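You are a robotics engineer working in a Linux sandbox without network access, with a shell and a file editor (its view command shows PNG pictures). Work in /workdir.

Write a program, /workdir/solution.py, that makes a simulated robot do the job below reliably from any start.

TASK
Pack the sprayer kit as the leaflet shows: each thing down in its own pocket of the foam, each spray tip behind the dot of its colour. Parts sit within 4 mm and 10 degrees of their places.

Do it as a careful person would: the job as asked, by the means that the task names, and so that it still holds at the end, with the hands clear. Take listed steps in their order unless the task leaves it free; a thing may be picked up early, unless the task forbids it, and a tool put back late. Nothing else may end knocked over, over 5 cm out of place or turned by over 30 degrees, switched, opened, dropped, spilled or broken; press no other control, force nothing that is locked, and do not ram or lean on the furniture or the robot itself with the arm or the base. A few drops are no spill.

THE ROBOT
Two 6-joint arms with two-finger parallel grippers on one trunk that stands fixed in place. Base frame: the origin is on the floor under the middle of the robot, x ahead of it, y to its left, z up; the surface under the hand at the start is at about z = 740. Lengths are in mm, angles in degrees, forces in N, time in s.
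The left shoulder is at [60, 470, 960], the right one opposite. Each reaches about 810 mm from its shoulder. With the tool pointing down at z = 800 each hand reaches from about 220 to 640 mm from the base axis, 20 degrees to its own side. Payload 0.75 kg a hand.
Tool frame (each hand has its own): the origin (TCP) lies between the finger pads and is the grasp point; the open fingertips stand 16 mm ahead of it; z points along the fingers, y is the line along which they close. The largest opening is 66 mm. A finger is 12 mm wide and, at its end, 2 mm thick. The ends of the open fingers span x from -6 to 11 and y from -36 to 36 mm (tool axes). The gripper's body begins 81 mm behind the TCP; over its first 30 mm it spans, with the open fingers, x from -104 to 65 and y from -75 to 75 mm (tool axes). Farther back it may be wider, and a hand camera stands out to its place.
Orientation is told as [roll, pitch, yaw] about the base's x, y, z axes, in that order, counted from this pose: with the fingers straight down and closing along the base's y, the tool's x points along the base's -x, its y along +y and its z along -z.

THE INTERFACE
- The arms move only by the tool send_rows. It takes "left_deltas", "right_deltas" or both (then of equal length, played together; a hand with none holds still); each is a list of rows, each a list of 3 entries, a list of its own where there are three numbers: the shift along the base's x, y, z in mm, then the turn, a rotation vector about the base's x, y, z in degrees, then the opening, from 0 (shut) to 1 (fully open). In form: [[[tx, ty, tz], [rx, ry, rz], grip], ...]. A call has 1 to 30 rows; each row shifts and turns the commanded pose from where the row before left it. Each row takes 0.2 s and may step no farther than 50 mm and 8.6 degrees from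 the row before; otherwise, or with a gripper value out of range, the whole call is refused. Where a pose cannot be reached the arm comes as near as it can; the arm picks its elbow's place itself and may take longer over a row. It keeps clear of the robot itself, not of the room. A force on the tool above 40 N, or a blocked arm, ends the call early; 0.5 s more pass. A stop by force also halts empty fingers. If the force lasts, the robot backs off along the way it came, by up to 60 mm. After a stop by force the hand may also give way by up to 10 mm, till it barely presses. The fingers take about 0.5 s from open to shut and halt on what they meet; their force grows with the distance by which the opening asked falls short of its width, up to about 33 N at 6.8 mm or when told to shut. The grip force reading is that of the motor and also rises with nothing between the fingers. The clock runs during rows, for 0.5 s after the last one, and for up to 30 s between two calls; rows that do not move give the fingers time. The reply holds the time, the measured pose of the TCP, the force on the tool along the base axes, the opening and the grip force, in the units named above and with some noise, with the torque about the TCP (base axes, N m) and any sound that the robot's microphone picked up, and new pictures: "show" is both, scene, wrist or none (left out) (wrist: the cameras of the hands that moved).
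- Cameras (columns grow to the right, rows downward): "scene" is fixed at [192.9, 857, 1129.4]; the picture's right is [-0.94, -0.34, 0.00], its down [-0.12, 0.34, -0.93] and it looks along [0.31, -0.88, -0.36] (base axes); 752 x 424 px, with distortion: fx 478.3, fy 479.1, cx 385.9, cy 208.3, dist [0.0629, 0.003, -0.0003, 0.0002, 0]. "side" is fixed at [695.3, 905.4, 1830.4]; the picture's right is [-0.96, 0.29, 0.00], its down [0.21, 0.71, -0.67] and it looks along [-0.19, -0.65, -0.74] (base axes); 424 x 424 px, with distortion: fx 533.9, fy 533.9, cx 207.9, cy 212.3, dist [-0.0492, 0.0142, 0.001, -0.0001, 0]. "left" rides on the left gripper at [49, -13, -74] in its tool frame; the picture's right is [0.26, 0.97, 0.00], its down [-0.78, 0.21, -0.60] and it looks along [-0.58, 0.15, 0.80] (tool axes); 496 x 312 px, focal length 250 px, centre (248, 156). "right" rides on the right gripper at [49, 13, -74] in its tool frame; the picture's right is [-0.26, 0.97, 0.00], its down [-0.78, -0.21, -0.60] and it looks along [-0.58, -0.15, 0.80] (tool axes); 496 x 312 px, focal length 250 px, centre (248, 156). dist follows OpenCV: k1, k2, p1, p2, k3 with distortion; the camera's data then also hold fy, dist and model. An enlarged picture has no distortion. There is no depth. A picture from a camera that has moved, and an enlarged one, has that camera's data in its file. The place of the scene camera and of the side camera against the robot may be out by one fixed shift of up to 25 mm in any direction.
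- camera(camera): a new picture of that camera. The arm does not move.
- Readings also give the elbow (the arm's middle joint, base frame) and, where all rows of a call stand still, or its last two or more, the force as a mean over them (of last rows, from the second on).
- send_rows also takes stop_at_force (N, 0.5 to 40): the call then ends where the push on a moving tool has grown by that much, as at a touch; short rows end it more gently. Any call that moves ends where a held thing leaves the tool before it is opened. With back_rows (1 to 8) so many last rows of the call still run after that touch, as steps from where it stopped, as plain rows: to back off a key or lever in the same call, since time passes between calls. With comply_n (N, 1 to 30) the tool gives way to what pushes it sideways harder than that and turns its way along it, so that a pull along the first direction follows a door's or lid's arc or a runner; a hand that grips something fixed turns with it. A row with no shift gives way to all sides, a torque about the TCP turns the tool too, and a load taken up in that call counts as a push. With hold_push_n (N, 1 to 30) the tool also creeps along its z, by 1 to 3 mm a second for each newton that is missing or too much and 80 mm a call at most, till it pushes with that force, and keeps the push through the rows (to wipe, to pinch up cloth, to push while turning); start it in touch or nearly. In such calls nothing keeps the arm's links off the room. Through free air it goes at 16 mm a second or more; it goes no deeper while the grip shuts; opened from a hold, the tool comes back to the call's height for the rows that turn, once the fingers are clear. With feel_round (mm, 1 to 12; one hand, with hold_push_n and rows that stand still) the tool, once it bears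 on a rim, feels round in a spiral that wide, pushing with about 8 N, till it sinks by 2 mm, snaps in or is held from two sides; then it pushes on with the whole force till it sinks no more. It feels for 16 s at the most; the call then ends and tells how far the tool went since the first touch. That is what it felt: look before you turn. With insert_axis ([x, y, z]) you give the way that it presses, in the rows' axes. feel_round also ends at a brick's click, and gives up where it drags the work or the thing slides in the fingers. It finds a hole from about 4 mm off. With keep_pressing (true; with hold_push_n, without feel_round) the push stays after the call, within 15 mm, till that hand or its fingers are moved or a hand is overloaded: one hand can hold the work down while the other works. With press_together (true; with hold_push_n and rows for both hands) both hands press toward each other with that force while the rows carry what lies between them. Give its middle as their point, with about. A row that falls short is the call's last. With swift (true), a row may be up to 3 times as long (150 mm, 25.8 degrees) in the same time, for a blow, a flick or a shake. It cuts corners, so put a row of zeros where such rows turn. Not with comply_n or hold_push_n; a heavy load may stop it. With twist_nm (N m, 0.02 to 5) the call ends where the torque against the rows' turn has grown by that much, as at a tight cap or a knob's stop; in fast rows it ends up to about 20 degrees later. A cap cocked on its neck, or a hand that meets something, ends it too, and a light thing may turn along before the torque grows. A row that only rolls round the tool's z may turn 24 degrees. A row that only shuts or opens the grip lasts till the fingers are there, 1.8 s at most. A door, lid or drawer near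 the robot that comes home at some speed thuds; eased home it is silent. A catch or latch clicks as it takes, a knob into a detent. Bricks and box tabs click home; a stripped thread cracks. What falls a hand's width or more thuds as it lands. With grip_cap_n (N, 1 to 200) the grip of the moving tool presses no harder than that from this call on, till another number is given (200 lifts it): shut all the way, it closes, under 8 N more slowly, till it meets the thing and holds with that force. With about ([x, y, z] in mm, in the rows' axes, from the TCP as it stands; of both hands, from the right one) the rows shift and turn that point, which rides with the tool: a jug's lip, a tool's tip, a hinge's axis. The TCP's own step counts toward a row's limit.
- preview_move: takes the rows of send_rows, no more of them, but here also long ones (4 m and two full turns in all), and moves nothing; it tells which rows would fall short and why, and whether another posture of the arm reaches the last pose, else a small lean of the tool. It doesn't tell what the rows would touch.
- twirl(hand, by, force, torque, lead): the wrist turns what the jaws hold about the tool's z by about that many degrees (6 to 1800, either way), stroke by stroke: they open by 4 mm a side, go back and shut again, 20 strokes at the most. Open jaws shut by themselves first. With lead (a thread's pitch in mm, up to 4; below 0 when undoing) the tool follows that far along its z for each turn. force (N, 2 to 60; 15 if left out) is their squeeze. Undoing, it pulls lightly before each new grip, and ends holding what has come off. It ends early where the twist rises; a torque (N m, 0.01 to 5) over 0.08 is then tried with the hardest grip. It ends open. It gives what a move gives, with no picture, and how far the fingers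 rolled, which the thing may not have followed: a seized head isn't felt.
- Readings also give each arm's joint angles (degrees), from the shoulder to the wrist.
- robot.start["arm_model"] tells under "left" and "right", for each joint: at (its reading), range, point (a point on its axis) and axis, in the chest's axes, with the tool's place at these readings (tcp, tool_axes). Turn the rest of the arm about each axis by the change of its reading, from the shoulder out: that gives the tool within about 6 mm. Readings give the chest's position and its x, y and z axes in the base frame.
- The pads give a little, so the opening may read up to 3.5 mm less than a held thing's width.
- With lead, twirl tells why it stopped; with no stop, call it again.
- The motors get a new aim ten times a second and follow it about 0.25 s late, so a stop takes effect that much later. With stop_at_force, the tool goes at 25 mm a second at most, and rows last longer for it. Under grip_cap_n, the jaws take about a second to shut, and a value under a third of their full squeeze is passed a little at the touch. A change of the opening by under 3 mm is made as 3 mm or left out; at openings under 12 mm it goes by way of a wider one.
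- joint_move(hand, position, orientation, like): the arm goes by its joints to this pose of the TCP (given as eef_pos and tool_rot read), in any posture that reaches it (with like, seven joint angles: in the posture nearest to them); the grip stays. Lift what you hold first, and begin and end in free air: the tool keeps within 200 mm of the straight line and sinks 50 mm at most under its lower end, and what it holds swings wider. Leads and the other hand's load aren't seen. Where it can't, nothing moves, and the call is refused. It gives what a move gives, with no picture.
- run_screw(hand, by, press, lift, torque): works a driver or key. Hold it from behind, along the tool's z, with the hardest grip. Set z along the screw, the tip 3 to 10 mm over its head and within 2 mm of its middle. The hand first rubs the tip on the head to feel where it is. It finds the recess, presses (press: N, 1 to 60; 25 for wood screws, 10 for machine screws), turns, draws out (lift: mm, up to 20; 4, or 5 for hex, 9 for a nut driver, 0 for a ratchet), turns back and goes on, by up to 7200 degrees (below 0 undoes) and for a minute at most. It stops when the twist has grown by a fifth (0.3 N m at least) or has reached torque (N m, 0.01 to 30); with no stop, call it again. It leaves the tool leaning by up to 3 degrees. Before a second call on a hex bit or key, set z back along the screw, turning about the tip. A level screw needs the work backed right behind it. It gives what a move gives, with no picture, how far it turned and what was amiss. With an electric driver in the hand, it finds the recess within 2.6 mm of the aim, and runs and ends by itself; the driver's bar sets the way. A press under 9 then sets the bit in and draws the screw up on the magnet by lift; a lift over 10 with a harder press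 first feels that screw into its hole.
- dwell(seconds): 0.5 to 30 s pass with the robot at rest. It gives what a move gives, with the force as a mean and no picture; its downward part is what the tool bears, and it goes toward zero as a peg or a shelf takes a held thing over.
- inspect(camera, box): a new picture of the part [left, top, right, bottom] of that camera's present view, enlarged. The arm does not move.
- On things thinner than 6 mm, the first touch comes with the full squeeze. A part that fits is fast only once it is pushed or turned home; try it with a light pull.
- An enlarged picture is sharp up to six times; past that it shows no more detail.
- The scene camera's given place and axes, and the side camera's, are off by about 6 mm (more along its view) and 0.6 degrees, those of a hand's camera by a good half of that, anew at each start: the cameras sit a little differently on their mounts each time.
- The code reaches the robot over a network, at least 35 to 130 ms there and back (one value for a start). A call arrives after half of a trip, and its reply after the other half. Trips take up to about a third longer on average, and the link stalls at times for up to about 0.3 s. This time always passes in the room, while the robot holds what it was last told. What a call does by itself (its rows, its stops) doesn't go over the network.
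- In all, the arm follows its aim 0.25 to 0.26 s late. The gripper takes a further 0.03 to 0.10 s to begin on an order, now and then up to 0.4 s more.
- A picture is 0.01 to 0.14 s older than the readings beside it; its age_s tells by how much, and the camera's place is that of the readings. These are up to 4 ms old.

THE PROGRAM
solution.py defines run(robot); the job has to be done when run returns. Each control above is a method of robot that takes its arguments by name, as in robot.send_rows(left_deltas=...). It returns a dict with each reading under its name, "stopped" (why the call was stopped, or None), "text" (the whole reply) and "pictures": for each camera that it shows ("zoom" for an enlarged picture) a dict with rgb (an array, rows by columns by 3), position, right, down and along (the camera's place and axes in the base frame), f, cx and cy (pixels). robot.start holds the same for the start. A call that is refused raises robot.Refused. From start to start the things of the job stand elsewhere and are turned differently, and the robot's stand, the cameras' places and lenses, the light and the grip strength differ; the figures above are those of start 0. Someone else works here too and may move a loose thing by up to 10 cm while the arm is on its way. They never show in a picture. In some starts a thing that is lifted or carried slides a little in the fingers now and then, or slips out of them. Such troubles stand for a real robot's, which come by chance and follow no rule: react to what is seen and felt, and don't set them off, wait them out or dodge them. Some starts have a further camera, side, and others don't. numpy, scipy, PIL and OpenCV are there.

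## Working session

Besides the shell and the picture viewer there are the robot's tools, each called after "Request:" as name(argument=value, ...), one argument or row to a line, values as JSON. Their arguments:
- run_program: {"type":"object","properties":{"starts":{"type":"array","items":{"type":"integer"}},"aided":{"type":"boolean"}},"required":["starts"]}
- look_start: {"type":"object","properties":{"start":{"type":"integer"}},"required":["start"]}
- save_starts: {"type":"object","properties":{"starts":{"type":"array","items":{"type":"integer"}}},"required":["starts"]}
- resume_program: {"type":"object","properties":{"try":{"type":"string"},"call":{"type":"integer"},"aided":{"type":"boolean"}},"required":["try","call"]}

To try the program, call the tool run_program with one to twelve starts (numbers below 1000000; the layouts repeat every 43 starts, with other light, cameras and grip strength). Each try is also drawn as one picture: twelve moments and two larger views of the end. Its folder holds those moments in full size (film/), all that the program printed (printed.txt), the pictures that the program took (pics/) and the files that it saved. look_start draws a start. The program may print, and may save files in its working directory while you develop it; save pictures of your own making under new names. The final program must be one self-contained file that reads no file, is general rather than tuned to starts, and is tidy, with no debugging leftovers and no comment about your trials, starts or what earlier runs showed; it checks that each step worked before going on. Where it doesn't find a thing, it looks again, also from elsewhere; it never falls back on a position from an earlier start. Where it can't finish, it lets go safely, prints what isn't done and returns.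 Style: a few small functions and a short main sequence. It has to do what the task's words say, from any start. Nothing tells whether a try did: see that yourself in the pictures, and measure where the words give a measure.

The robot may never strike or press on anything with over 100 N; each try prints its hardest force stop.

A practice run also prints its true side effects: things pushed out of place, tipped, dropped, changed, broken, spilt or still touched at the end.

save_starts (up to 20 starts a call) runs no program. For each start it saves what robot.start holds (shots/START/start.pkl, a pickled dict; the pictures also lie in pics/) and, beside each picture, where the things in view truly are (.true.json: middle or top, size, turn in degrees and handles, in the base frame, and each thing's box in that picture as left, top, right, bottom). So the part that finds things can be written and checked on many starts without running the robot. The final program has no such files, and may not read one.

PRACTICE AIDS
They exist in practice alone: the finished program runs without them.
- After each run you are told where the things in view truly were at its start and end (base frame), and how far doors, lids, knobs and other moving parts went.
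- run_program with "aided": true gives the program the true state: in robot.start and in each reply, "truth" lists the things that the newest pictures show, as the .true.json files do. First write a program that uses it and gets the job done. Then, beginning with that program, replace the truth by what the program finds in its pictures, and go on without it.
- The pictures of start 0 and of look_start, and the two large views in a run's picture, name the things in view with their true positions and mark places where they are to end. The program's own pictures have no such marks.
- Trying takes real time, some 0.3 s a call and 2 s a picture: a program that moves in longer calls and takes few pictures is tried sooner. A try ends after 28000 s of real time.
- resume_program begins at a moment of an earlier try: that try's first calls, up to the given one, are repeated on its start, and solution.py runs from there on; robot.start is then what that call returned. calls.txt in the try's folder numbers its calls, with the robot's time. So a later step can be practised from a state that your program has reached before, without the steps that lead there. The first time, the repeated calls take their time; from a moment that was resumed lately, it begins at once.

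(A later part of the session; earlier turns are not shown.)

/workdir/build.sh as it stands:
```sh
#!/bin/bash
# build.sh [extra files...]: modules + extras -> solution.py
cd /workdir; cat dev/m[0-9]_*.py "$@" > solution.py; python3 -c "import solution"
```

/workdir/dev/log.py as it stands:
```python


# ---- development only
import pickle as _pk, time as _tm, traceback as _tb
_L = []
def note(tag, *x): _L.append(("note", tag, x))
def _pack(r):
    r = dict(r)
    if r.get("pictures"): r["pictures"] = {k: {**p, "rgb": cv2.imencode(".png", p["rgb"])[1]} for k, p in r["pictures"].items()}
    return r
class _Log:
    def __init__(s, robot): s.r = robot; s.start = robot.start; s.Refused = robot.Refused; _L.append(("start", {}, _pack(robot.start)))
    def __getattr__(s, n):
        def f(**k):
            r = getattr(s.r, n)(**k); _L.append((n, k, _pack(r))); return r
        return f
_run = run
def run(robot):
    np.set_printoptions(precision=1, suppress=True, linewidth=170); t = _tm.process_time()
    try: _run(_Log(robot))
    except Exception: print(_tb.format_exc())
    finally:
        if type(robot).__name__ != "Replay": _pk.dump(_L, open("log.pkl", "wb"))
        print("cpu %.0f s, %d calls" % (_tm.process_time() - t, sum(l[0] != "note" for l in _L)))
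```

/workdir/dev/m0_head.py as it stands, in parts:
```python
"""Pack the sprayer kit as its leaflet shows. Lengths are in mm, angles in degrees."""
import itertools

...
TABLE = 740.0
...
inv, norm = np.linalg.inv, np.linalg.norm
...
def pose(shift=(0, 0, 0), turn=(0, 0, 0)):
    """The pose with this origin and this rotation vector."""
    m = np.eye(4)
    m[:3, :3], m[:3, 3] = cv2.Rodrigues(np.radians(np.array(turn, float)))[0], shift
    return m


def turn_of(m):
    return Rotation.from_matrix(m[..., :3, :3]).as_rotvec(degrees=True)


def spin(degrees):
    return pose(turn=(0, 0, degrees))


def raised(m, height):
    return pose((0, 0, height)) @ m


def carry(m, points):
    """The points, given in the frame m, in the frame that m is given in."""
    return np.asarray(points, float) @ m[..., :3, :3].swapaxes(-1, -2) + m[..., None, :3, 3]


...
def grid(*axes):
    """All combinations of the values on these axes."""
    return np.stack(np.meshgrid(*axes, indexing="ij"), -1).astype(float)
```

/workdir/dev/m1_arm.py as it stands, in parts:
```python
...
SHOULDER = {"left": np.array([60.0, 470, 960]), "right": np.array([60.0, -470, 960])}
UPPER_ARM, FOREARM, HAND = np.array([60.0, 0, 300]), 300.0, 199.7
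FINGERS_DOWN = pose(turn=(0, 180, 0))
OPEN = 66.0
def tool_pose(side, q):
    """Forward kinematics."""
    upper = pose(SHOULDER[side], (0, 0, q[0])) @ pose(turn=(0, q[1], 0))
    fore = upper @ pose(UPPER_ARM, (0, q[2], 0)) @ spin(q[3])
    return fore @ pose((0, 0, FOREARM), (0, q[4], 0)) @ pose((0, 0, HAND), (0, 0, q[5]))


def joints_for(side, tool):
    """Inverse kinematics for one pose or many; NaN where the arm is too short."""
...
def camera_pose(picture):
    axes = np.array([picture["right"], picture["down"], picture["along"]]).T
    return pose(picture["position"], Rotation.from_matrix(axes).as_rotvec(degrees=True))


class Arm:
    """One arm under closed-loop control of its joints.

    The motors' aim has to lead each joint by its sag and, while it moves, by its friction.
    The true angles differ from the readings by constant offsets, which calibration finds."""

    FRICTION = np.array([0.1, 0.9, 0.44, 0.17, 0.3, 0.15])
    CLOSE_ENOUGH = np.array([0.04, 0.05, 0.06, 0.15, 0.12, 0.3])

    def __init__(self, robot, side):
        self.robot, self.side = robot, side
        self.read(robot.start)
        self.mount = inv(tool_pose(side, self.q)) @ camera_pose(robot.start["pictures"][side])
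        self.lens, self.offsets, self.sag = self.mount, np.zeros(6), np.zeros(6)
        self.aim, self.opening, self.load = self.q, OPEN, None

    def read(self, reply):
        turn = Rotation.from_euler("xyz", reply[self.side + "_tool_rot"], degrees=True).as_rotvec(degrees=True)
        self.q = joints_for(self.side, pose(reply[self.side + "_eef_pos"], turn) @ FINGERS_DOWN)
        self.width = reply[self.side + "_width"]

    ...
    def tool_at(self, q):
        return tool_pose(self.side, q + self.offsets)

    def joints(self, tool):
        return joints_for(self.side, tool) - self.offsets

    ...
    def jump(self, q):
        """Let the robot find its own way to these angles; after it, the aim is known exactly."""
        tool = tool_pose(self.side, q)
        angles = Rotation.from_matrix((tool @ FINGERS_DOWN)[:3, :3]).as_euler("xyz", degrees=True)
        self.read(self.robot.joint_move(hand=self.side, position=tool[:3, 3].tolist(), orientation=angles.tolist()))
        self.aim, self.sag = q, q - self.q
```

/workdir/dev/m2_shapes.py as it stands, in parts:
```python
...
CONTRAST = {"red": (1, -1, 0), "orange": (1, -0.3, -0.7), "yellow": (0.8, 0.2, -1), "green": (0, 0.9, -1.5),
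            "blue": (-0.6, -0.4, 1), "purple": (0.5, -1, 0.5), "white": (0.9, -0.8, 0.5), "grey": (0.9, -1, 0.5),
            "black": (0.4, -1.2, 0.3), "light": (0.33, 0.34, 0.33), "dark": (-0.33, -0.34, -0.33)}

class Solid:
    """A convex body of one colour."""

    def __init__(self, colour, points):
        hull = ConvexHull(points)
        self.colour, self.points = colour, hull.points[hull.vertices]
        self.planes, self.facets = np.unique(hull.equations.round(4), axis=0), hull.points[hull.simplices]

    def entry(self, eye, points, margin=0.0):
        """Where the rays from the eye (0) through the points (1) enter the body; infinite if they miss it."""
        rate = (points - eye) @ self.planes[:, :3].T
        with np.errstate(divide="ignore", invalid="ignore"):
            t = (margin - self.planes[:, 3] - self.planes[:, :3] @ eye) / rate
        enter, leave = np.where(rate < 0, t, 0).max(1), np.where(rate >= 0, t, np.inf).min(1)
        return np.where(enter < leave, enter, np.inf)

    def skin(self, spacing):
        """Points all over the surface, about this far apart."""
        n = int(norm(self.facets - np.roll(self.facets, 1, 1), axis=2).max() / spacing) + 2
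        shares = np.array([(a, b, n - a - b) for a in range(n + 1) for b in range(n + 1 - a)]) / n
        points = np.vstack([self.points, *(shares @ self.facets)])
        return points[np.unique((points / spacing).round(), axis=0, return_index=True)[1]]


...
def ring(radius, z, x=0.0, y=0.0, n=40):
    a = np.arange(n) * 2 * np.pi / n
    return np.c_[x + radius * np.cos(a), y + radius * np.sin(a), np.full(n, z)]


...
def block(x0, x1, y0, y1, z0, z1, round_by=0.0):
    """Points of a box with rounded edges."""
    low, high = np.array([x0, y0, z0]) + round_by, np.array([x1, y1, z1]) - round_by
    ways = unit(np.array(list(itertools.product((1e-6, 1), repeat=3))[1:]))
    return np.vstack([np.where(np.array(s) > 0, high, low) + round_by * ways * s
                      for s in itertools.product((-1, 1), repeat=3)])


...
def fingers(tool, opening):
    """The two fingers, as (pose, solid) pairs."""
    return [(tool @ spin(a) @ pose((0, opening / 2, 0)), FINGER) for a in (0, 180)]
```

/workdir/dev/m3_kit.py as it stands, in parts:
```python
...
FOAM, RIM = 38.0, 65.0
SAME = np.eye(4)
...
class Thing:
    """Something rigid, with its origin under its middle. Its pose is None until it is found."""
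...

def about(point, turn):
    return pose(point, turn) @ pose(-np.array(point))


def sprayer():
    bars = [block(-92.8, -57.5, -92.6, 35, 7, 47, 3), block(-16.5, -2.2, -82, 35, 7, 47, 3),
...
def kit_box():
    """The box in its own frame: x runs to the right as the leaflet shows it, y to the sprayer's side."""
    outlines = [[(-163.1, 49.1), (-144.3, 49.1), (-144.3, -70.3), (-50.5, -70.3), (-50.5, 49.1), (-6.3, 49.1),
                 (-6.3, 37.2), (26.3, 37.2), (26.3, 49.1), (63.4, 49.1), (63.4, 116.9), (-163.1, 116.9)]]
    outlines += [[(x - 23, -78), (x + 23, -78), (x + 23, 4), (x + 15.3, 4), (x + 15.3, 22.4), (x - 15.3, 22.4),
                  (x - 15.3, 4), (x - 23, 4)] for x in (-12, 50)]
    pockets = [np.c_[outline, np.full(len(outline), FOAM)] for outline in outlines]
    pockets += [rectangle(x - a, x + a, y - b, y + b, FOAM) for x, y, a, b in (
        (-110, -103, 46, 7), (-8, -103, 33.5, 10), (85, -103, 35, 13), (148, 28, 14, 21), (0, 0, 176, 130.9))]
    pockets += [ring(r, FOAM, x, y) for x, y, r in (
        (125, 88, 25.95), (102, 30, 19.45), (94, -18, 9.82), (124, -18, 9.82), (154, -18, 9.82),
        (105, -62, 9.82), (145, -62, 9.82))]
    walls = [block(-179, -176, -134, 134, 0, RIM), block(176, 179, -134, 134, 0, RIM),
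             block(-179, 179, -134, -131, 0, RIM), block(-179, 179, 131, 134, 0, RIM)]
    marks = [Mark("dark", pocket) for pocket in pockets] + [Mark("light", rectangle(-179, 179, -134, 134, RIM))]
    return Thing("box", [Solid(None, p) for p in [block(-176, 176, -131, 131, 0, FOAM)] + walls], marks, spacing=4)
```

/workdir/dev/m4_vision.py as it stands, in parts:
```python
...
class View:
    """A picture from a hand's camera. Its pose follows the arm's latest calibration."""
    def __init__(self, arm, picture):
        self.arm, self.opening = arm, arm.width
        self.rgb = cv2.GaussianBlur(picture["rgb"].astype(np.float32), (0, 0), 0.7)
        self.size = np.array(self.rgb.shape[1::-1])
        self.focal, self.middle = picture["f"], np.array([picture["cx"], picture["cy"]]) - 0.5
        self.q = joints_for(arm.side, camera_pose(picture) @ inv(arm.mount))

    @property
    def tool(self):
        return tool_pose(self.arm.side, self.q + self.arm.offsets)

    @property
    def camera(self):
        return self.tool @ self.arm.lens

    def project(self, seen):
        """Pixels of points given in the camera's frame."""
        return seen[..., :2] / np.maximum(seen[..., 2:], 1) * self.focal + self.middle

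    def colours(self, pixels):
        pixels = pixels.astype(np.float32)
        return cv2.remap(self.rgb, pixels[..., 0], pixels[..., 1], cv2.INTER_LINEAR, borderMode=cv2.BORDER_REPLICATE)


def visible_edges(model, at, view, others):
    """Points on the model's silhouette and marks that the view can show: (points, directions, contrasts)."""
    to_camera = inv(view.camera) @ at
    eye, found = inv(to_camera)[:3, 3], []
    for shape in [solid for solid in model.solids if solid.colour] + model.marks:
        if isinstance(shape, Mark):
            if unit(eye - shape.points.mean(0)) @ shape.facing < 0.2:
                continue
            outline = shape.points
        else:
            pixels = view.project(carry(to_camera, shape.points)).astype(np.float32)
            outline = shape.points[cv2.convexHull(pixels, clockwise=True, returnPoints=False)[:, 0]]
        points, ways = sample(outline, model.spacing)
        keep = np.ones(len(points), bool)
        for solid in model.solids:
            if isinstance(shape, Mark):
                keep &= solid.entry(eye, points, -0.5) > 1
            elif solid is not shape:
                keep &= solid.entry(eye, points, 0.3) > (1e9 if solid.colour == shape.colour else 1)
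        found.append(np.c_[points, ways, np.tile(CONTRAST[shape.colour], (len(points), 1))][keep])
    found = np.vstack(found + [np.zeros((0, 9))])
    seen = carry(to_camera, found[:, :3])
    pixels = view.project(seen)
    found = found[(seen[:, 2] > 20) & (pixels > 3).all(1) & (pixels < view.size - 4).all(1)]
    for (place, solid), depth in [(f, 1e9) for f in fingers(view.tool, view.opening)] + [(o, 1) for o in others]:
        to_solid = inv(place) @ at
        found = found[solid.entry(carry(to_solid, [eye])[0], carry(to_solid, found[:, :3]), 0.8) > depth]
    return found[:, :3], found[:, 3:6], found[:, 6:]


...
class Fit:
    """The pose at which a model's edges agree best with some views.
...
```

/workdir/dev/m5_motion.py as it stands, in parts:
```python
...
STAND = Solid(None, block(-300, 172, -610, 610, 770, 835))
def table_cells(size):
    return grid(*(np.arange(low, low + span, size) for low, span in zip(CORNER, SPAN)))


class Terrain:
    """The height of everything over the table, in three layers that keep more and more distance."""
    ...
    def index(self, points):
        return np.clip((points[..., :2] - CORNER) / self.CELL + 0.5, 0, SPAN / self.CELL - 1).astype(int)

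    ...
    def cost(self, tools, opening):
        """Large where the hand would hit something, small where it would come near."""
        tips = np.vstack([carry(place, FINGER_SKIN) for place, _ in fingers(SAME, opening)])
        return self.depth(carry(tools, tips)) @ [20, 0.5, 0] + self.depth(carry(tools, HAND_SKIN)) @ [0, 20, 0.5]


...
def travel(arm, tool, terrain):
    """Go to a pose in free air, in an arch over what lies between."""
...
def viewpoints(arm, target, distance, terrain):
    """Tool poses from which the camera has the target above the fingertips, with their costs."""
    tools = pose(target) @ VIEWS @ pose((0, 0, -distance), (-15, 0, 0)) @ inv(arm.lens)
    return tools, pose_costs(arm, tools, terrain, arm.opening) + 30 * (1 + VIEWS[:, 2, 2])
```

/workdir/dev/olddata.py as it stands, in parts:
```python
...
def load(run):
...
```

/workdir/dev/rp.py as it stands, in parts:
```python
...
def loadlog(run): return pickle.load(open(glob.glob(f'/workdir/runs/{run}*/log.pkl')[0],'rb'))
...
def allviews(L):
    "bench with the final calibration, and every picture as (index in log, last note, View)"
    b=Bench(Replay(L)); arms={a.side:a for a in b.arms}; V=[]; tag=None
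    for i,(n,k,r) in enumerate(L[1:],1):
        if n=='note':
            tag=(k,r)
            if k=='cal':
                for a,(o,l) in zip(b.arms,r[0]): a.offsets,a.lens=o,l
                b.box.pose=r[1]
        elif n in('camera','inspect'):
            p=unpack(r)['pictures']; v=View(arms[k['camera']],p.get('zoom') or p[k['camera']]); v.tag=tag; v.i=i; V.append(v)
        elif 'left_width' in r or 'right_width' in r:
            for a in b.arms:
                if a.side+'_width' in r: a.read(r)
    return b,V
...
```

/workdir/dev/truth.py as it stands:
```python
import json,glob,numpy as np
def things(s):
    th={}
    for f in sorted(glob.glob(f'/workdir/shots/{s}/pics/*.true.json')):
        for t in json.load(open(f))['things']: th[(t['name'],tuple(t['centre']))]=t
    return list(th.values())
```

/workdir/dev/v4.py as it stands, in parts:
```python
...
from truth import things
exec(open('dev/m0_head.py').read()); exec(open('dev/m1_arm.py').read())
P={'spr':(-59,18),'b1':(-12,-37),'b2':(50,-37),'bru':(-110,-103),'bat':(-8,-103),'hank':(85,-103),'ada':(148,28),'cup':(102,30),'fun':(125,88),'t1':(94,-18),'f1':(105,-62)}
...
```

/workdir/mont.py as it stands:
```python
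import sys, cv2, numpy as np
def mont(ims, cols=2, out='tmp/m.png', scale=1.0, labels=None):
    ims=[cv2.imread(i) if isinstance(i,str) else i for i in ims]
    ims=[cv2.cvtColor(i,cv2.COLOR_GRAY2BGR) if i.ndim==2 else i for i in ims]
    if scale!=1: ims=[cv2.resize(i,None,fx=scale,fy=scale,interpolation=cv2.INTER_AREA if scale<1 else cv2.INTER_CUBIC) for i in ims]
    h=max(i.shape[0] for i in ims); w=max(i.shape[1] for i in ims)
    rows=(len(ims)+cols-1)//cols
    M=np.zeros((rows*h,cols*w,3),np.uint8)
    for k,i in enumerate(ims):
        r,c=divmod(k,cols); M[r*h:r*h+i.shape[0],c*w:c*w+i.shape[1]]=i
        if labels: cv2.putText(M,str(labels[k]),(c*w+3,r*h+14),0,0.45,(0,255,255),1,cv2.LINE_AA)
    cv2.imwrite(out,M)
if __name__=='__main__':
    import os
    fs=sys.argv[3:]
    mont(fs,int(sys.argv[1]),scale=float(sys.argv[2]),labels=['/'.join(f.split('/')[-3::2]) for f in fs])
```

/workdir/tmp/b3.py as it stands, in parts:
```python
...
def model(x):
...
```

```bash
cd /workdir; python3 - <<'E'
import re
s=open('dev/m2_shapes.py').read()
s=s.replace('''

class Solid:''','''# Hue, its tolerance, and the ranges of saturation and value, with the table's green taken as TABLE_GREEN.
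TABLE_GREEN = np.array([72, 108, 86], np.float32) / 255
SHADES = {"table": (143, 22, 0.18, 0.55, 0.1, 0.8), "red": (-3, 17, 0.4, 1, 0.15, 9), "orange": (28, 13, 0.42, 1, 0.3, 9),
          "yellow": (54, 12, 0.5, 1, 0.25, 9), "green": (117, 18, 0.44, 1, 0.15, 9), "blue": (207, 23, 0.4, 1, 0.12, 9),
          "purple": (270, 32, 0.18, 1, 0.2, 9), "white": (0, 180, 0, 0.18, 0.5, 9), "grey": (0, 180, 0, 0.17, 0.24, 0.8),
          "black": (0, 180, 0, 0.32, 0, 0.23), "foam": (0, 180, 0, 0.2, 0.08, 0.55)}


class Solid:''',1)
s=s.replace('''hull.points[hull.simplices]
''','''hull.points[hull.simplices]
        self.cloud = np.vstack([self.points, self.skin(np.ptp(self.points, axis=0).max() / 12)])
''',1)
open('dev/m2_shapes.py','w').write(s)

s=open('dev/m3_kit.py').read()
s=s.replace('''[Solid(None, p) for p in [block(-176, 176, -131, 131, 0, FOAM)] + walls], marks, spacing=4)
''','''solids, marks, spacing=4)


def board():
    return Thing("board", [Solid("grey", block(-110, 110, -52.5, 52.5, 0, 8))], spacing=4)
''').replace('''    return Thing("box",''','''    solids = [Solid("foam", block(-176, 176, -131, 131, 0, FOAM))] + [Solid(None, wall) for wall in walls]
    return Thing("box",''')
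open('dev/m3_kit.py','w').write(s)

s=open('dev/m4_vision.py').read()
s=s.replace("if solid.colour] + model.marks","if solid.colour in CONTRAST] + model.marks")
s=s.replace('''        self.q = joints_for(arm.side, camera_pose(picture) @ inv(arm.mount))
''','''        self.q = joints_for(arm.side, camera_pose(picture) @ inv(arm.mount))
        hue, saturation, value = cv2.split(cv2.cvtColor(self.rgb, cv2.COLOR_RGB2HSV))
        table = (abs(hue - 141) < 33) & (saturation > 0.2) & (saturation < 0.55) & (value > 40)
        if table.mean() > 0.03:
            arm.table_colour = np.median(self.rgb[table], 0)
        self.gain = TABLE_GREEN / arm.table_colour
''')
s=s.replace("return tool_pose(self.arm.side, self.q + self.arm.offsets)","return self.arm.tool_at(self.q)")
s=s.replace('''cv2.INTER_LINEAR, borderMode=cv2.BORDER_REPLICATE)
''','''cv2.INTER_LINEAR, borderMode=cv2.BORDER_REPLICATE)

    def lookup(self, image, points):
        """What an image of this view holds where it shows these points; 0 for those out of sight."""
        seen = carry(inv(self.camera), points).astype(np.float32)
        pixels = np.where(seen[..., 2:] > 20, self.project(seen), -9).astype(np.float32)
        return cv2.remap(image.astype(np.float32), pixels[..., 0], pixels[..., 1], cv2.INTER_LINEAR)

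    def painted(self, colour):
        """Which pixels have this colour."""
        hue, tolerance, *ranges = SHADES[colour]
        hsv = cv2.cvtColor(self.rgb * self.gain, cv2.COLOR_RGB2HSV)
        within = (hsv[..., 1:] >= ranges[::2]) & (hsv[..., 1:] <= ranges[1::2])
        return within.all(2) & (abs((hsv[..., 0] - hue + 180) % 360 - 180) <= tolerance)

    def covered(self, bodies, grow=5):
        """Which pixels these (pose, solid) pairs take up."""
        mask, to_camera = np.zeros(self.rgb.shape[:2], np.uint8), inv(self.camera)
        for place, solid in bodies:
            seen = carry(to_camera @ place, solid.cloud)
            if (seen[:, 2] > 4).any():
                outline = cv2.convexHull(self.project(seen[seen[:, 2] > 4]).clip(-3e4, 3e4).astype(np.int32))
                cv2.fillConvexPoly(mask, outline, 1)
        return cv2.dilate(mask, np.ones((grow, grow))) > 0

    def unblocked(self, bodies=()):
        return ~self.covered(fingers(self.tool, self.opening), 11) & ~self.covered(bodies, 3)
''')
open('dev/m4_vision.py','w').write(s)
s=open('dev/m1_arm.py').read()
s=s.replace('''        self.aim, self.opening, self.load = self.q, OPEN, None
''','''        self.aim, self.opening, self.load = self.q, OPEN, None
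        self.table_colour = np.array([72, 108, 86], np.float32)
''')
open('dev/m1_arm.py','w').write(s)
s=open('dev/m5_motion.py').read()
s=s.replace("(-15, 0, 0))","(-9, 0, 0))").replace("terrain, arm.opening) + 30","terrain, OPEN) + 30").replace("has the target above the fingertips","has the target between the fingertips")
open('dev/m5_motion.py','w').write(s)
E
cat > dev/m6_bench.py <<'E'

# ---------------------------------------------------------------- looking over the table

class Bench:
    """The arms and all that is known about the things on the table.

    clutter is the height of whatever has no model: walls, the leaflet, cartons. It starts out cautious."""

    def __init__(self, robot):
        self.robot, self.arms = robot, [Arm(robot, side) for side in SHOULDER]
        self.box, self.board, self.parts = kit_box(), board(), []
        near = (abs(table_cells(10)) <= [740, 560]).all(2)
        self.clutter = np.where(near, TABLE + 280, WALL)

    def bodies(self, *but):
        """The (pose, solid) pairs of everything that lies somewhere known."""
        return [(thing.pose, solid) for thing in [self.box, self.board] + self.parts
                if thing.pose is not None and thing not in but for solid in thing.solids]

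    def terrain(self, *but):
        return Terrain(self.clutter, self.bodies(*but))


def snap(arm):
    return View(arm, arm.robot.camera(camera=arm.side)["pictures"][arm.side])


def park_pose(arm):
    return pose((280, 0.9 * SHOULDER[arm.side][1], 1090)) @ FINGERS_DOWN


def take_turn(bench, arm):
    """Get the other arm out of this one's way."""
    for other in bench.arms:
        if other is not arm and norm((other.tool - park_pose(other))[:3, 3]) > 80:
            travel(other, park_pose(other), bench.terrain())


def look_at(bench, arm, target, distance):
    """A picture of this place, from as nearly above as is convenient."""
    take_turn(bench, arm)
    terrain = bench.terrain()
    tools, costs = viewpoints(arm, target, distance, terrain)
    costs += 0.03 * np.nan_to_num(abs(arm.joints(tools) - arm.q).max(1))
    travel(arm, tools[costs.argmin()], terrain)
    return snap(arm)


def survey(bench, distance):
    """Overlapping pictures of all that the arms can reach."""
    route = [(x, y) for x, ys in ((250, (590, 420, 250, 80)), (620, (80, 250, 420, 590)), (440, (590, 420, 250, 60)))
             for y in ys]
    return [look_at(bench, arm, (x, y * np.sign(SHOULDER[arm.side][1]), TABLE), distance)
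            for arm in bench.arms for x, y in route]


def map_clutter(bench, views):
    """Lower the clutter to the lowest line of sight that ends on the table or on a known thing."""
    cells = table_cells(10)
    heights = TABLE + np.arange(5, 330, 10)
    voxels = grid(cells[:, 0, 0] + 5, cells[0, :, 1] + 5, heights)
    free = np.zeros(voxels.shape[:3], bool)
    for view in views:
        clear = (view.painted("table") | view.covered(bench.bodies(), 9)) & view.unblocked()
        clear = cv2.morphologyEx(clear.astype(np.uint8), cv2.MORPH_OPEN, np.ones((5, 5)))
        free |= view.lookup(clear, voxels.reshape(len(voxels), -1, 3)).reshape(free.shape) > 0.9
    top = np.where(free.any(2), heights[free.argmax(2)], WALL)
    low = top < TABLE + 80
    before_table = ~np.maximum.accumulate(low, 0) & low.any(0)
    top = cv2.dilate(np.where(low | before_table, TABLE, top), np.ones((3, 3)))
    bench.clutter = np.minimum(bench.clutter, top)


def footprint(points, size, n, grow=0.0):
    """The outline of these points from above, filled in on a grid of 2 n + 1 cells."""
    mask = np.zeros((2 * n + 1, 2 * n + 1), np.float32)
    grown = (points[:, None, 1::-1] + ring(grow, 0, n=8)[:, :2]).reshape(-1, 2)
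    cv2.fillConvexPoly(mask, cv2.convexHull(((grown / size + n) * 16).astype(np.int32)), 1, shift=4)
    return mask


def scan(thing, views, known, level=TABLE, count=3):
    """The poses on this level at which the thing's colours stand out most, as (score, pose) pairs."""
    size = max(2.5, thing.radius / 20)
    cells, n = table_cells(size), int((thing.radius + 12) / size) + 4
    solids, clear = [solid for solid in thing.solids if solid.colour], [view.unblocked(known) for view in views]

    @functools.cache
    def evidence(colour, height):
        points = np.dstack([cells, np.full(cells.shape[:2], level + height)])
        sums = sum(view.lookup(np.dstack([view.painted(colour) & ok, ok]), points) for view, ok in zip(views, clear))
        return sums[..., 0] / (sums[..., 1] + 0.3)

    scores, lies = [], [spin(yaw) @ rest for rest in thing.rests for yaw in np.arange(0, 360, 90 * size / thing.radius)]
    for lie in lies:
        shapes = [carry(lie, solid.points) for solid in solids]
        inner, outer = (np.max([footprint(p, size, n, grow) for p in shapes], 0) for grow in (5, 5 + 3 * size))
        kernels = {}
        for solid, points in zip(solids, shapes):
            key = solid.colour, round(float(points[:, 2].mean()) / 8) * 8
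            kernels[key] = np.maximum(kernels.get(key, 0), footprint(points, size, n))
        scores.append(np.mean([cv2.filter2D(evidence(*key), -1, inside / inside.sum() - (outer - inner) / (outer - inner).sum())
                               for key, inside in kernels.items()], 0))
    best, which, found = np.max(scores, 0), np.argmax(scores, 0), []
    for _ in range(count):
        at = np.unravel_index(best.argmax(), best.shape)
        found.append((best[at], pose((*cells[at], level)) @ lies[which[at]]))
        best[norm(cells - cells[at], axis=2) < 0.7 * thing.radius] = -1
    return found


# ---------------------------------------------------------------- the box, and calibration on it

def calibrate(bench, sightings):
    """Find the joints' offsets, the lenses' poses and the box's pose that explain all (view, fit) pairs."""
    spread = np.r_[([4] * 6 + [4, 4, 8] + [0.5] * 3) * 2, 100, 100, 20]
    floor = np.diag(np.square([0.25] * 3 + [0.08] * 3))
    weights = [inv(np.linalg.cholesky(inv(fit.certainty) + floor)) for _, fit in sightings]
    start = bench.box.pose

    def misfit(x):
        for arm, own in zip(bench.arms, x[:24].reshape(2, 12)):
            arm.offsets, arm.lens = own[:6], arm.mount @ pose(own[6:9], own[9:])
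        bench.box.pose = start @ pose((x[24], x[25], 0), (0, 0, x[26]))
        errors = np.array([inv(bench.box.pose) @ view.camera @ fit.seen for view, fit in sightings])
        errors = np.c_[errors[:, :3, 3], turn_of(errors)]
        return np.array([w @ error for w, error in zip(weights, errors)])

    x, trust = np.zeros(27), np.ones((len(sightings), 1))
    for _ in range(4):
        x = least_squares(lambda x: np.r_[(misfit(x) * trust).ravel(), x / spread], x, x_scale=spread, max_nfev=4).x
        trust = 1 / np.hypot(1, norm(misfit(x), axis=1, keepdims=True) / 5)
    return misfit(x)


def fit_box(bench, guess, view, reaches, slack=(30, 30, 30, 5, 5, 6)):
    fit = Fit(bench.box, guess, [view], slack, reaches, bench.bodies(bench.box), axes=guess, pivot=guess[:3, 3])
    fit.seen = inv(view.camera) @ fit.pose
    return fit


def sight_box(bench, view, guess):
    """A good fit of the box around a guess that may be some centimetres out, or None."""
    for dx, dy in sorted(itertools.product((0, -15, 15, -30, 30), repeat=2), key=norm):
        fit = fit_box(bench, guess @ pose((dx, dy, 0)), view, (12, 8, 5, 3, 2))
        if fit.quality > 0.8 and fit.count > 150:
            return fit
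    return None


def find_box(bench, views):
    """Set the box's pose from a survey; gives the sightings of it."""
    for _, rough in scan(bench.box, views, [(SAME, STAND)]):
        nearest = sorted(views, key=lambda view: -len(visible_edges(bench.box, rough, view, ())[0]))
        for view, guess in itertools.product(nearest[:4], (rough, rough @ spin(180))):
            if sight_box(bench, view, guess):
                bench.box.pose = guess
                return add_sightings(bench, [view] + [other for other in nearest[:8] if other is not view], [])
    return []


def add_sightings(bench, views, sightings):
    for view in views:
        fit = sight_box(bench, view, bench.box.pose)
        if fit:
            sightings.append((view, fit))
            calibrate(bench, sightings)
    return sightings


def study_box(bench, arm):
    """Pictures of the box from postures that differ as much as they can."""
    take_turn(bench, arm)
    terrain = bench.terrain()
    options = [viewpoints(arm, carry(bench.box.pose, [(x, 0, FOAM)])[0], distance, terrain)
               for x in (-70, 0, 70) for distance in (190, 270)]
    tools, costs = map(np.concatenate, zip(*options))
    costs += terrain.cost(raised(tools, -35), OPEN)
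    joints = arm.joints(tools[costs < costs.min() + 14])
    apart = np.full(len(joints), 1e3)
    for _ in range(8):
        q = joints[apart.argmax()]
        apart = np.minimum(apart, norm((joints - q) * [2, 1.5, 1, 1, 1, 0.5], axis=1))
        travel(arm, arm.tool_at(q), terrain)
        yield snap(arm)

E
sed -i 's/^import itertools/import functools\nimport itertools/' dev/m0_head.py
sed -i 's/^STAND = /WALL = 1500.0\nSTAND = /' dev/m5_motion.py
cat > dev/v1.py <<'E'
exec(open('dev/rp.py').read())
from truth import things
for run,s in(('019_start3',3),('019_start4',4),('019_start5',5),('019_start16',16)):
    b,V=allviews(loadlog(run)); true=b.box.pose; T=things(s)
    SV=[v for v in V if v.tag[0]=='survey']
    for a in b.arms: a.offsets=np.zeros(6); a.lens=a.mount
    b.box.pose=None
    t=time.time(); 
    for sc,p in scan(b.box,SV,[(SAME,STAND)]): print(round(sc,2),(inv(true)@p)[:2,3],turn_of(inv(true)@p)[2].round(),end='; ')
    print(time.time()-t); t=time.time()
    S=find_box(b,SV); print(len(S),(inv(true)@b.box.pose)[:2,3],time.time()-t)
    S=add_sightings(b,[v for v in V if v.tag[0]=='study'],S); r=calibrate(b,S); print(len(S),r.std(),norm(r,axis=1).max(),b.box.pose[:2,3]-T[0]['centre'][:2],turn_of(b.box.pose)[2]-T[0]['yaw'],time.time()-t)
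E
python3 dev/v1.py
```

```text
0.69 [-2.12 -0.28] 179.0; 0.24 [-160.63    3.71] 179.0; 0.23 [  -6.11 -158.8 ] 165.0; 0.2640819549560547
7 [6.3  4.61] 3.18509578704834
23 1.3762172530592867 6.873684730165535 [-0.26  1.67] 0.5898764640061813 11.577450513839722
0.59 [2.61 0.92] 173.0; 0.37 [-154.62   29.32] 173.0; 0.29 [159.42 -38.77] 160.0; 0.23967933654785156
5 [-0.31  1.27] 5.4923083782196045
20 3.074018630301802 31.027829527629507 [-3.78 -3.21] 0.12612164602512 13.305234909057617
0.59 [-4.89  7.06] -176.0; 0.26 [-150.73   77.03] 134.0; 0.23 [-13.83 165.37] 179.0; 0.24691176414489746
8 [0.46 0.34] 3.00894832611084
24 0.8571081231399927 4.064486047842492 [-4.25  0.67] -0.12823203939558425 11.829822778701782
0.52 [-12.84  13.86] -179.0; 0.25 [ -37.89 -358.12] 172.0; 0.25 [148.    48.32] -170.0; 0.26577067375183105
4 [6.57 3.08] 5.159362077713013
20 2.2174425600308494 21.70724564159088 [1.   4.55] 0.8917814722268389 12.573376893997192
```

```bash
cd /workdir; cat > dev/v1.py <<'E'
exec(open('dev/rp.py').read())
from truth import things
D=[]
for run,s in(('019_start3',3),('019_start4',4),('019_start5',5),('019_start16',16)):
    b,V=allviews(loadlog(run)); T=things(s); S=[]
    for v in V:
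        f=fit_box(b,b.box.pose,v,(5,3,2,2))
        if f.quality>.85 and f.count>170: S.append((v.arm.side,v.q,v.arm.mount,f.seen,f.certainty))
    D.append((s,b.box.pose,T[0],S))
pickle.dump(D,open('tmp/cal4.pkl','wb'))
E
python3 dev/v1.py; cat > dev/v2.py <<'E'
exec(open('dev/rp.py').read())
D=pickle.load(open('tmp/cal4.pkl','rb'))
def torque(q):
    a=np.radians(q); l1=a[1]; l2=a[1]+a[2]
    t=tool_pose('left',np.r_[0,q[1:]]); hz=t[:3,2]
    e=60*np.cos(l1)+300*np.sin(l1); w=300*np.sin(l2); h=hz[0]*110
    t2=(.9*w/2+.9*(w+h))/500; t1=t2+(.8*e/2+1.8*e)/500
    ax4=(pose(turn=(0,q[1]+q[2],0))@spin(q[3]))[:3,:3]; m=np.cross(hz,[0,0,-1])
    return np.array([0,t1,t2,m@ax4[:,2],m@ax4[:,1],0])
def fitm(B,S,use):
    sp=np.r_[[4]*6,4,4,8,[.5]*3, 1,1, 3,3,3, [1]*6, [.02]*6, 2,2,2]; on=np.r_[[1]*12,['tilt' in use]*2,['base' in use]*3,['flex' in use]*6,['scale' in use]*6,['link' in use]*3]>0
    W=[inv(np.linalg.cholesky(inv(c)+np.diag(np.square([.25]*3+[.08]*3)))) for *_,c in S]; TQ=[torque(s[1]) for s in S]; n=on.sum()
    def err(x):
        R=[]
        for (side,q,mount,seen,c),tq in zip(S,TQ):
            y=np.zeros(len(sp)); y[on]=x[:n] if side=='left' else x[n:2*n]
            qq=q+y[:6]+y[17:23]*tq+y[23:29]*(q-[0,10,80,0,70,0])
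            up=pose(SHOULDER[side]+y[14:17],(y[12],y[13],0))@spin(qq[0])@pose(turn=(0,qq[1],0))
            t=up@pose(UPPER_ARM+[0,0,y[29]],(0,qq[2],0))@spin(qq[3])@pose((0,0,FOREARM+y[30]),(0,qq[4],0))@pose((0,0,HAND),(0,0,qq[5]))
            e=inv(B@pose((x[-3],x[-2],0),(0,0,x[-1])))@t@mount@pose(y[6:9],y[9:12])@seen; R.append(np.r_[e[:3,3],turn_of(e)])
        return np.array(R)
    spread=np.r_[sp[on],sp[on],100,100,20]
    r=least_squares(lambda x:np.r_[np.concatenate([w@e for w,e in zip(W,err(x))]),x/spread],np.zeros(2*n+3),x_scale=spread,max_nfev=8)
    return r.x,n,err(r.x),r.fun
for s,B,t,S in D:
    for use in('','tilt','base','flex','scale','link','tilt base'):
        x,n,e,f=fitm(B,S,use); Bn=B@pose((x[-3],x[-2],0),(0,0,x[-1]))
        print(s,len(S),use.ljust(9),'chi2 %.0f'%(f@f),e.std(0),'box',np.r_[Bn[:2,3]-t['centre'][:2],turn_of(Bn)[2]-t['yaw']].round(1), x[12:n].round(2) if use in('tilt','tilt base') else '',x[n+12:2*n].round(2) if use in ('tilt','tilt base') else '')
E
python3 dev/v2.py
```

```text
3 23           chi2 275 [0.55 0.56 1.4  0.32 0.51 0.12] box [-0.3  1.9  0.6]  
3 23 tilt      chi2 174 [0.42 0.4  1.38 0.23 0.54 0.14] box [-0.7  2.4  0.6] [0.28 0.77] [0.04 0.01]
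3 23 base      chi2 213 [0.51 0.52 1.4  0.32 0.5  0.1 ] box [0.9 2.1 0.5]  
3 23 flex      chi2 198 [0.55 0.45 1.39 0.28 0.51 0.12] box [-0.5  2.2  0.6]  
3 23 scale     chi2 188 [0.55 0.37 1.27 0.27 0.51 0.13] box [0.9 1.8 0.5]  
3 23 link      chi2 231 [0.55 0.54 1.43 0.32 0.51 0.11] box [0.6 0.3 0.5]  
3 23 tilt base chi2 93 [0.36 0.4  1.35 0.22 0.46 0.09] box [0.7 2.1 0.5] [ 0.53  0.91 -0.01 -2.45  1.7 ] [-0.24  0.14  0.01  2.45  1.03]
4 21           chi2 190 [0.27 0.31 0.41 0.47 0.14 0.14] box [-3.5 -3.3  0.1]  
4 21 tilt      chi2 122 [0.25 0.34 0.41 0.31 0.14 0.13] box [-3.8 -3.2  0.2] [ 0.12 -0.44] [-0.22 -0.27]
4 21 base      chi2 132 [0.25 0.33 0.4  0.31 0.11 0.08] box [-1.5 -3.5 -0. ]  
4 21 flex      chi2 156 [0.27 0.28 0.45 0.45 0.17 0.12] box [-2.6 -3.6  0. ]  
4 21 scale     chi2 163 [0.26 0.32 0.41 0.45 0.15 0.13] box [-2.2 -3.6  0.1]  
4 21 link      chi2 177 [0.25 0.32 0.46 0.47 0.13 0.11] box [-2.4 -4.2  0. ]  
4 21 tilt base chi2 57 [0.21 0.25 0.31 0.15 0.09 0.08] box [-1.8 -3.4  0.1] [ 0.42 -0.23 -0.   -2.8   2.98] [-0.46 -0.13  0.    2.8   2.04]
5 19           chi2 85 [0.34 0.46 0.44 0.24 0.25 0.07] box [-4.5  0.7 -0.1]  
5 19 tilt      chi2 73 [0.28 0.47 0.43 0.24 0.25 0.08] box [-4.9  0.6 -0.1] [0.02 0.25] [-0.16  0.15]
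5 19 base      chi2 73 [0.36 0.43 0.42 0.24 0.23 0.07] box [-4.   0.6 -0.2]  
5 19 flex      chi2 67 [0.36 0.43 0.34 0.23 0.25 0.08] box [-4.3  0.2 -0.2]  
5 19 scale     chi2 71 [0.37 0.46 0.38 0.23 0.24 0.08] box [-3.9  0.4 -0.2]  
5 19 link      chi2 81 [0.34 0.44 0.43 0.24 0.25 0.07] box [-4.2  0.3 -0.2]  
5 19 tilt base chi2 46 [0.29 0.44 0.42 0.23 0.21 0.06] box [-4.2  0.4 -0.2] [ 0.14  0.44  0.03 -1.68  1.58] [-0.29  0.24 -0.03  1.68  0.9 ]
16 21           chi2 155 [0.68 0.67 1.26 0.42 0.88 0.09] box [0.5 4.1 0.8]  
16 21 tilt      chi2 119 [0.71 0.65 1.29 0.41 0.85 0.07] box [0.6 4.2 0.9] [ 0.21 -0.39] [-0.02 -0.25]
16 21 base      chi2 136 [0.69 0.64 1.3  0.4  0.86 0.07] box [1.3 4.3 0.8]  
16 21 flex      chi2 147 [0.67 0.65 1.23 0.41 0.88 0.09] box [0.6 3.9 0.8]  
16 21 scale     chi2 141 [0.77 0.61 1.23 0.41 0.88 0.09] box [0.5 3.9 0.8]  
16 21 link      chi2 141 [0.76 0.65 1.21 0.42 0.88 0.08] box [0.8 1.6 0.7]  
16 21 tilt base chi2 108 [0.69 0.65 1.29 0.39 0.84 0.07] box [1.1 4.2 0.9] [ 0.2  -0.33  0.02 -0.84  0.8 ] [-0.12 -0.12 -0.02  0.84  2.16]
```

```bash
cd /workdir; python3 - <<'E'
s=open('dev/v2.py').read()
s=s[:s.index('for s,B,t,S in D:')]
s=s.replace("y[17:23]*tq+","y[17:23]*(np.tanh(tq*20) if 'sign' in use else tq)+")
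s+='''
for s,B,t,S in D:
    for use in('tilt base','tilt base flex','tilt base flex sign','tilt base scale','tilt base link'):
        x,n,e,f=fitm(B,S,use); print(s,len(S),use.ljust(19),'chi2 %.0f'%(f@f),x[17:n].round(3),x[n+17:2*n].round(3))
'''
open('dev/v2.py','w').write(s)
E
python3 dev/v2.py
```

```text
3 23 tilt base           chi2 93 [] []
3 23 tilt base flex      chi2 89 [ 0.   -0.04  0.2   0.02 -0.07  0.  ] [ 0.    0.06 -0.04  0.05  0.03 -0.  ]
3 23 tilt base flex sign chi2 91 [-0.   -0.03 -0.04  0.04  0.    0.  ] [-0.   -0.01  0.    0.02  0.01 -0.  ]
3 23 tilt base scale     chi2 75 [-0. -0. -0. -0. -0. -0.] [-0. -0. -0. -0. -0. -0.]
3 23 tilt base link      chi2 74 [-1.15 -0.85  0.  ] [-0.79 -0.98  0.  ]
4 21 tilt base           chi2 57 [] []
4 21 tilt base flex      chi2 46 [ 0.   -0.08 -0.    0.14 -0.01 -0.  ] [-0.   -0.07  0.04  0.   -0.12 -0.  ]
4 21 tilt base flex sign chi2 44 [-0.    0.02  0.    0.01 -0.03  0.  ] [ 0.    0.    0.   -0.01 -0.06  0.  ]
4 21 tilt base scale     chi2 40 [-0. -0. -0. -0. -0.  0.] [-0. -0. -0. -0. -0.  0.]
4 21 tilt base link      chi2 47 [-0.68 -0.29  0.  ] [-0.92  0.13 -0.  ]
5 19 tilt base           chi2 46 [] []
5 19 tilt base flex      chi2 37 [ 0.   -0.12 -0.53  0.04 -0.01  0.  ] [-0.    0.01  0.23  0.08  0.01  0.  ]
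5 19 tilt base flex sign chi2 45 [-0.   -0.02 -0.01 -0.01 -0.01 -0.  ] [-0.   -0.01 -0.01  0.03  0.02 -0.  ]
5 19 tilt base scale     chi2 39 [-0. -0. -0. -0.  0.  0.] [ 0. -0. -0. -0. -0. -0.]
5 19 tilt base link      chi2 41 [-0.84 -0.01  0.  ] [-0.22 -0.65 -0.  ]
16 21 tilt base           chi2 108 [] []
16 21 tilt base flex      chi2 103 [ 0.    0.01 -0.37 -0.19 -0.07 -0.  ] [ 0.   -0.03  0.05  0.07 -0.03 -0.  ]
16 21 tilt base flex sign chi2 100 [-0.    0.   -0.   -0.06 -0.07  0.  ] [ 0.    0.02 -0.01  0.03 -0.01 -0.  ]
16 21 tilt base scale     chi2 98 [ 0. -0.  0. -0. -0.  0.] [-0. -0. -0. -0. -0. -0.]
16 21 tilt base link      chi2 100 [0.09 0.37 0.  ] [-0.71 -0.93  0.  ]
```

```bash
cd /workdir; python3 - <<'E'
s=open('dev/m1_arm.py').read()
s=s.replace('''    The true angles differ from the readings by constant offsets, which calibration finds."""''','''    The true arm differs from its readings by constant errors, which calibration finds."""''')
s=s.replace('''        self.lens, self.offsets, self.sag = self.mount, np.zeros(6), np.zeros(6)
        self.aim, self.opening, self.load = self.q, OPEN, None
        self.table_colour = np.array([72, 108, 86], np.float32)
''','''        self.set_errors(np.zeros(17))
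        self.aim, self.sag, self.opening, self.load = self.q, np.zeros(6), OPEN, None
        self.table_colour = 255 * TABLE_GREEN

    def set_errors(self, errors):
        """Six joint offsets, the shift and turn of the lens, the shift and tilt of the arm's foot."""
        self.offsets, self.lens = errors[:6], self.mount @ pose(errors[6:9], errors[9:12])
        self.foot = pose(errors[12:15]) @ about(SHOULDER[self.side], (*errors[15:], 0))
''')
s=s.replace("return tool_pose(self.side, q + self.offsets)","return self.foot @ tool_pose(self.side, q + self.offsets)")
s=s.replace("return joints_for(self.side, tool) - self.offsets","return joints_for(self.side, inv(self.foot) @ tool) - self.offsets")
open('dev/m1_arm.py','w').write(s)
s=open('dev/m3_kit.py').read()
a='''def about(point, turn):
    return pose(point, turn) @ pose(-np.array(point))


'''
s=s.replace(a,'')
open('dev/m3_kit.py','w').write(s)
s=open('dev/m0_head.py').read()
s=s.replace("def raised(",a+"def raised(")
open('dev/m0_head.py','w').write(s)
s=open('dev/m6_bench.py').read()
s=s.replace("np.r_[([4] * 6 + [4, 4, 8] + [0.5] * 3) * 2, 100, 100, 20]","np.r_[([4] * 6 + [4, 4, 8] + [0.5] * 3 + [2.5] * 3 + [0.5] * 2) * 2, 100, 100, 20]")
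s=s.replace('''        for arm, own in zip(bench.arms, x[:24].reshape(2, 12)):
            arm.offsets, arm.lens = own[:6], arm.mount @ pose(own[6:9], own[9:])
        bench.box.pose = start @ pose((x[24], x[25], 0), (0, 0, x[26]))''','''        for arm, errors in zip(bench.arms, x[:-3].reshape(2, -1)):
            arm.set_errors(errors)
        bench.box.pose = start @ pose((x[-3], x[-2], 0), (0, 0, x[-1]))''').replace("np.zeros(27)","np.zeros(len(spread))")
s=s.replace("Find the joints' offsets, the lenses' poses and the box's pose","Find the arms' errors and the box's pose")
open('dev/m6_bench.py','w').write(s)
s=open('dev/rp.py').read()
s=s.replace("for a,(o,l) in zip(b.arms,r[0]): a.offsets,a.lens=o,l","for a,o in zip(b.arms,r[0]): a.offsets,a.lens,a.foot=o")
open('dev/rp.py','w').write(s)
E
cat > dev/x1.py <<'E'

def run(robot):
    bench = Bench(robot)
    for arm in bench.arms:
        arm.jump(arm.joints(park_pose(arm)))
    note("survey")
    views = survey(bench, 420)
    sightings = find_box(bench, views)
    print([v.arm.side[0] for v, f in sightings])
    map_clutter(bench, views)
    note("study")
    for arm in bench.arms[::-1]:
        add_sightings(bench, study_box(bench, arm), sightings)
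    r = calibrate(bench, sightings)
    print(len(sightings), "rms", r.std().round(2), "box", bench.box.pose[:2, 3], turn_of(bench.box.pose)[2])
    note("cal", [(a.offsets, a.lens, a.foot) for a in bench.arms], bench.box.pose)
E
./build.sh dev/x1.py dev/log.py
```

```text
(no output)
```

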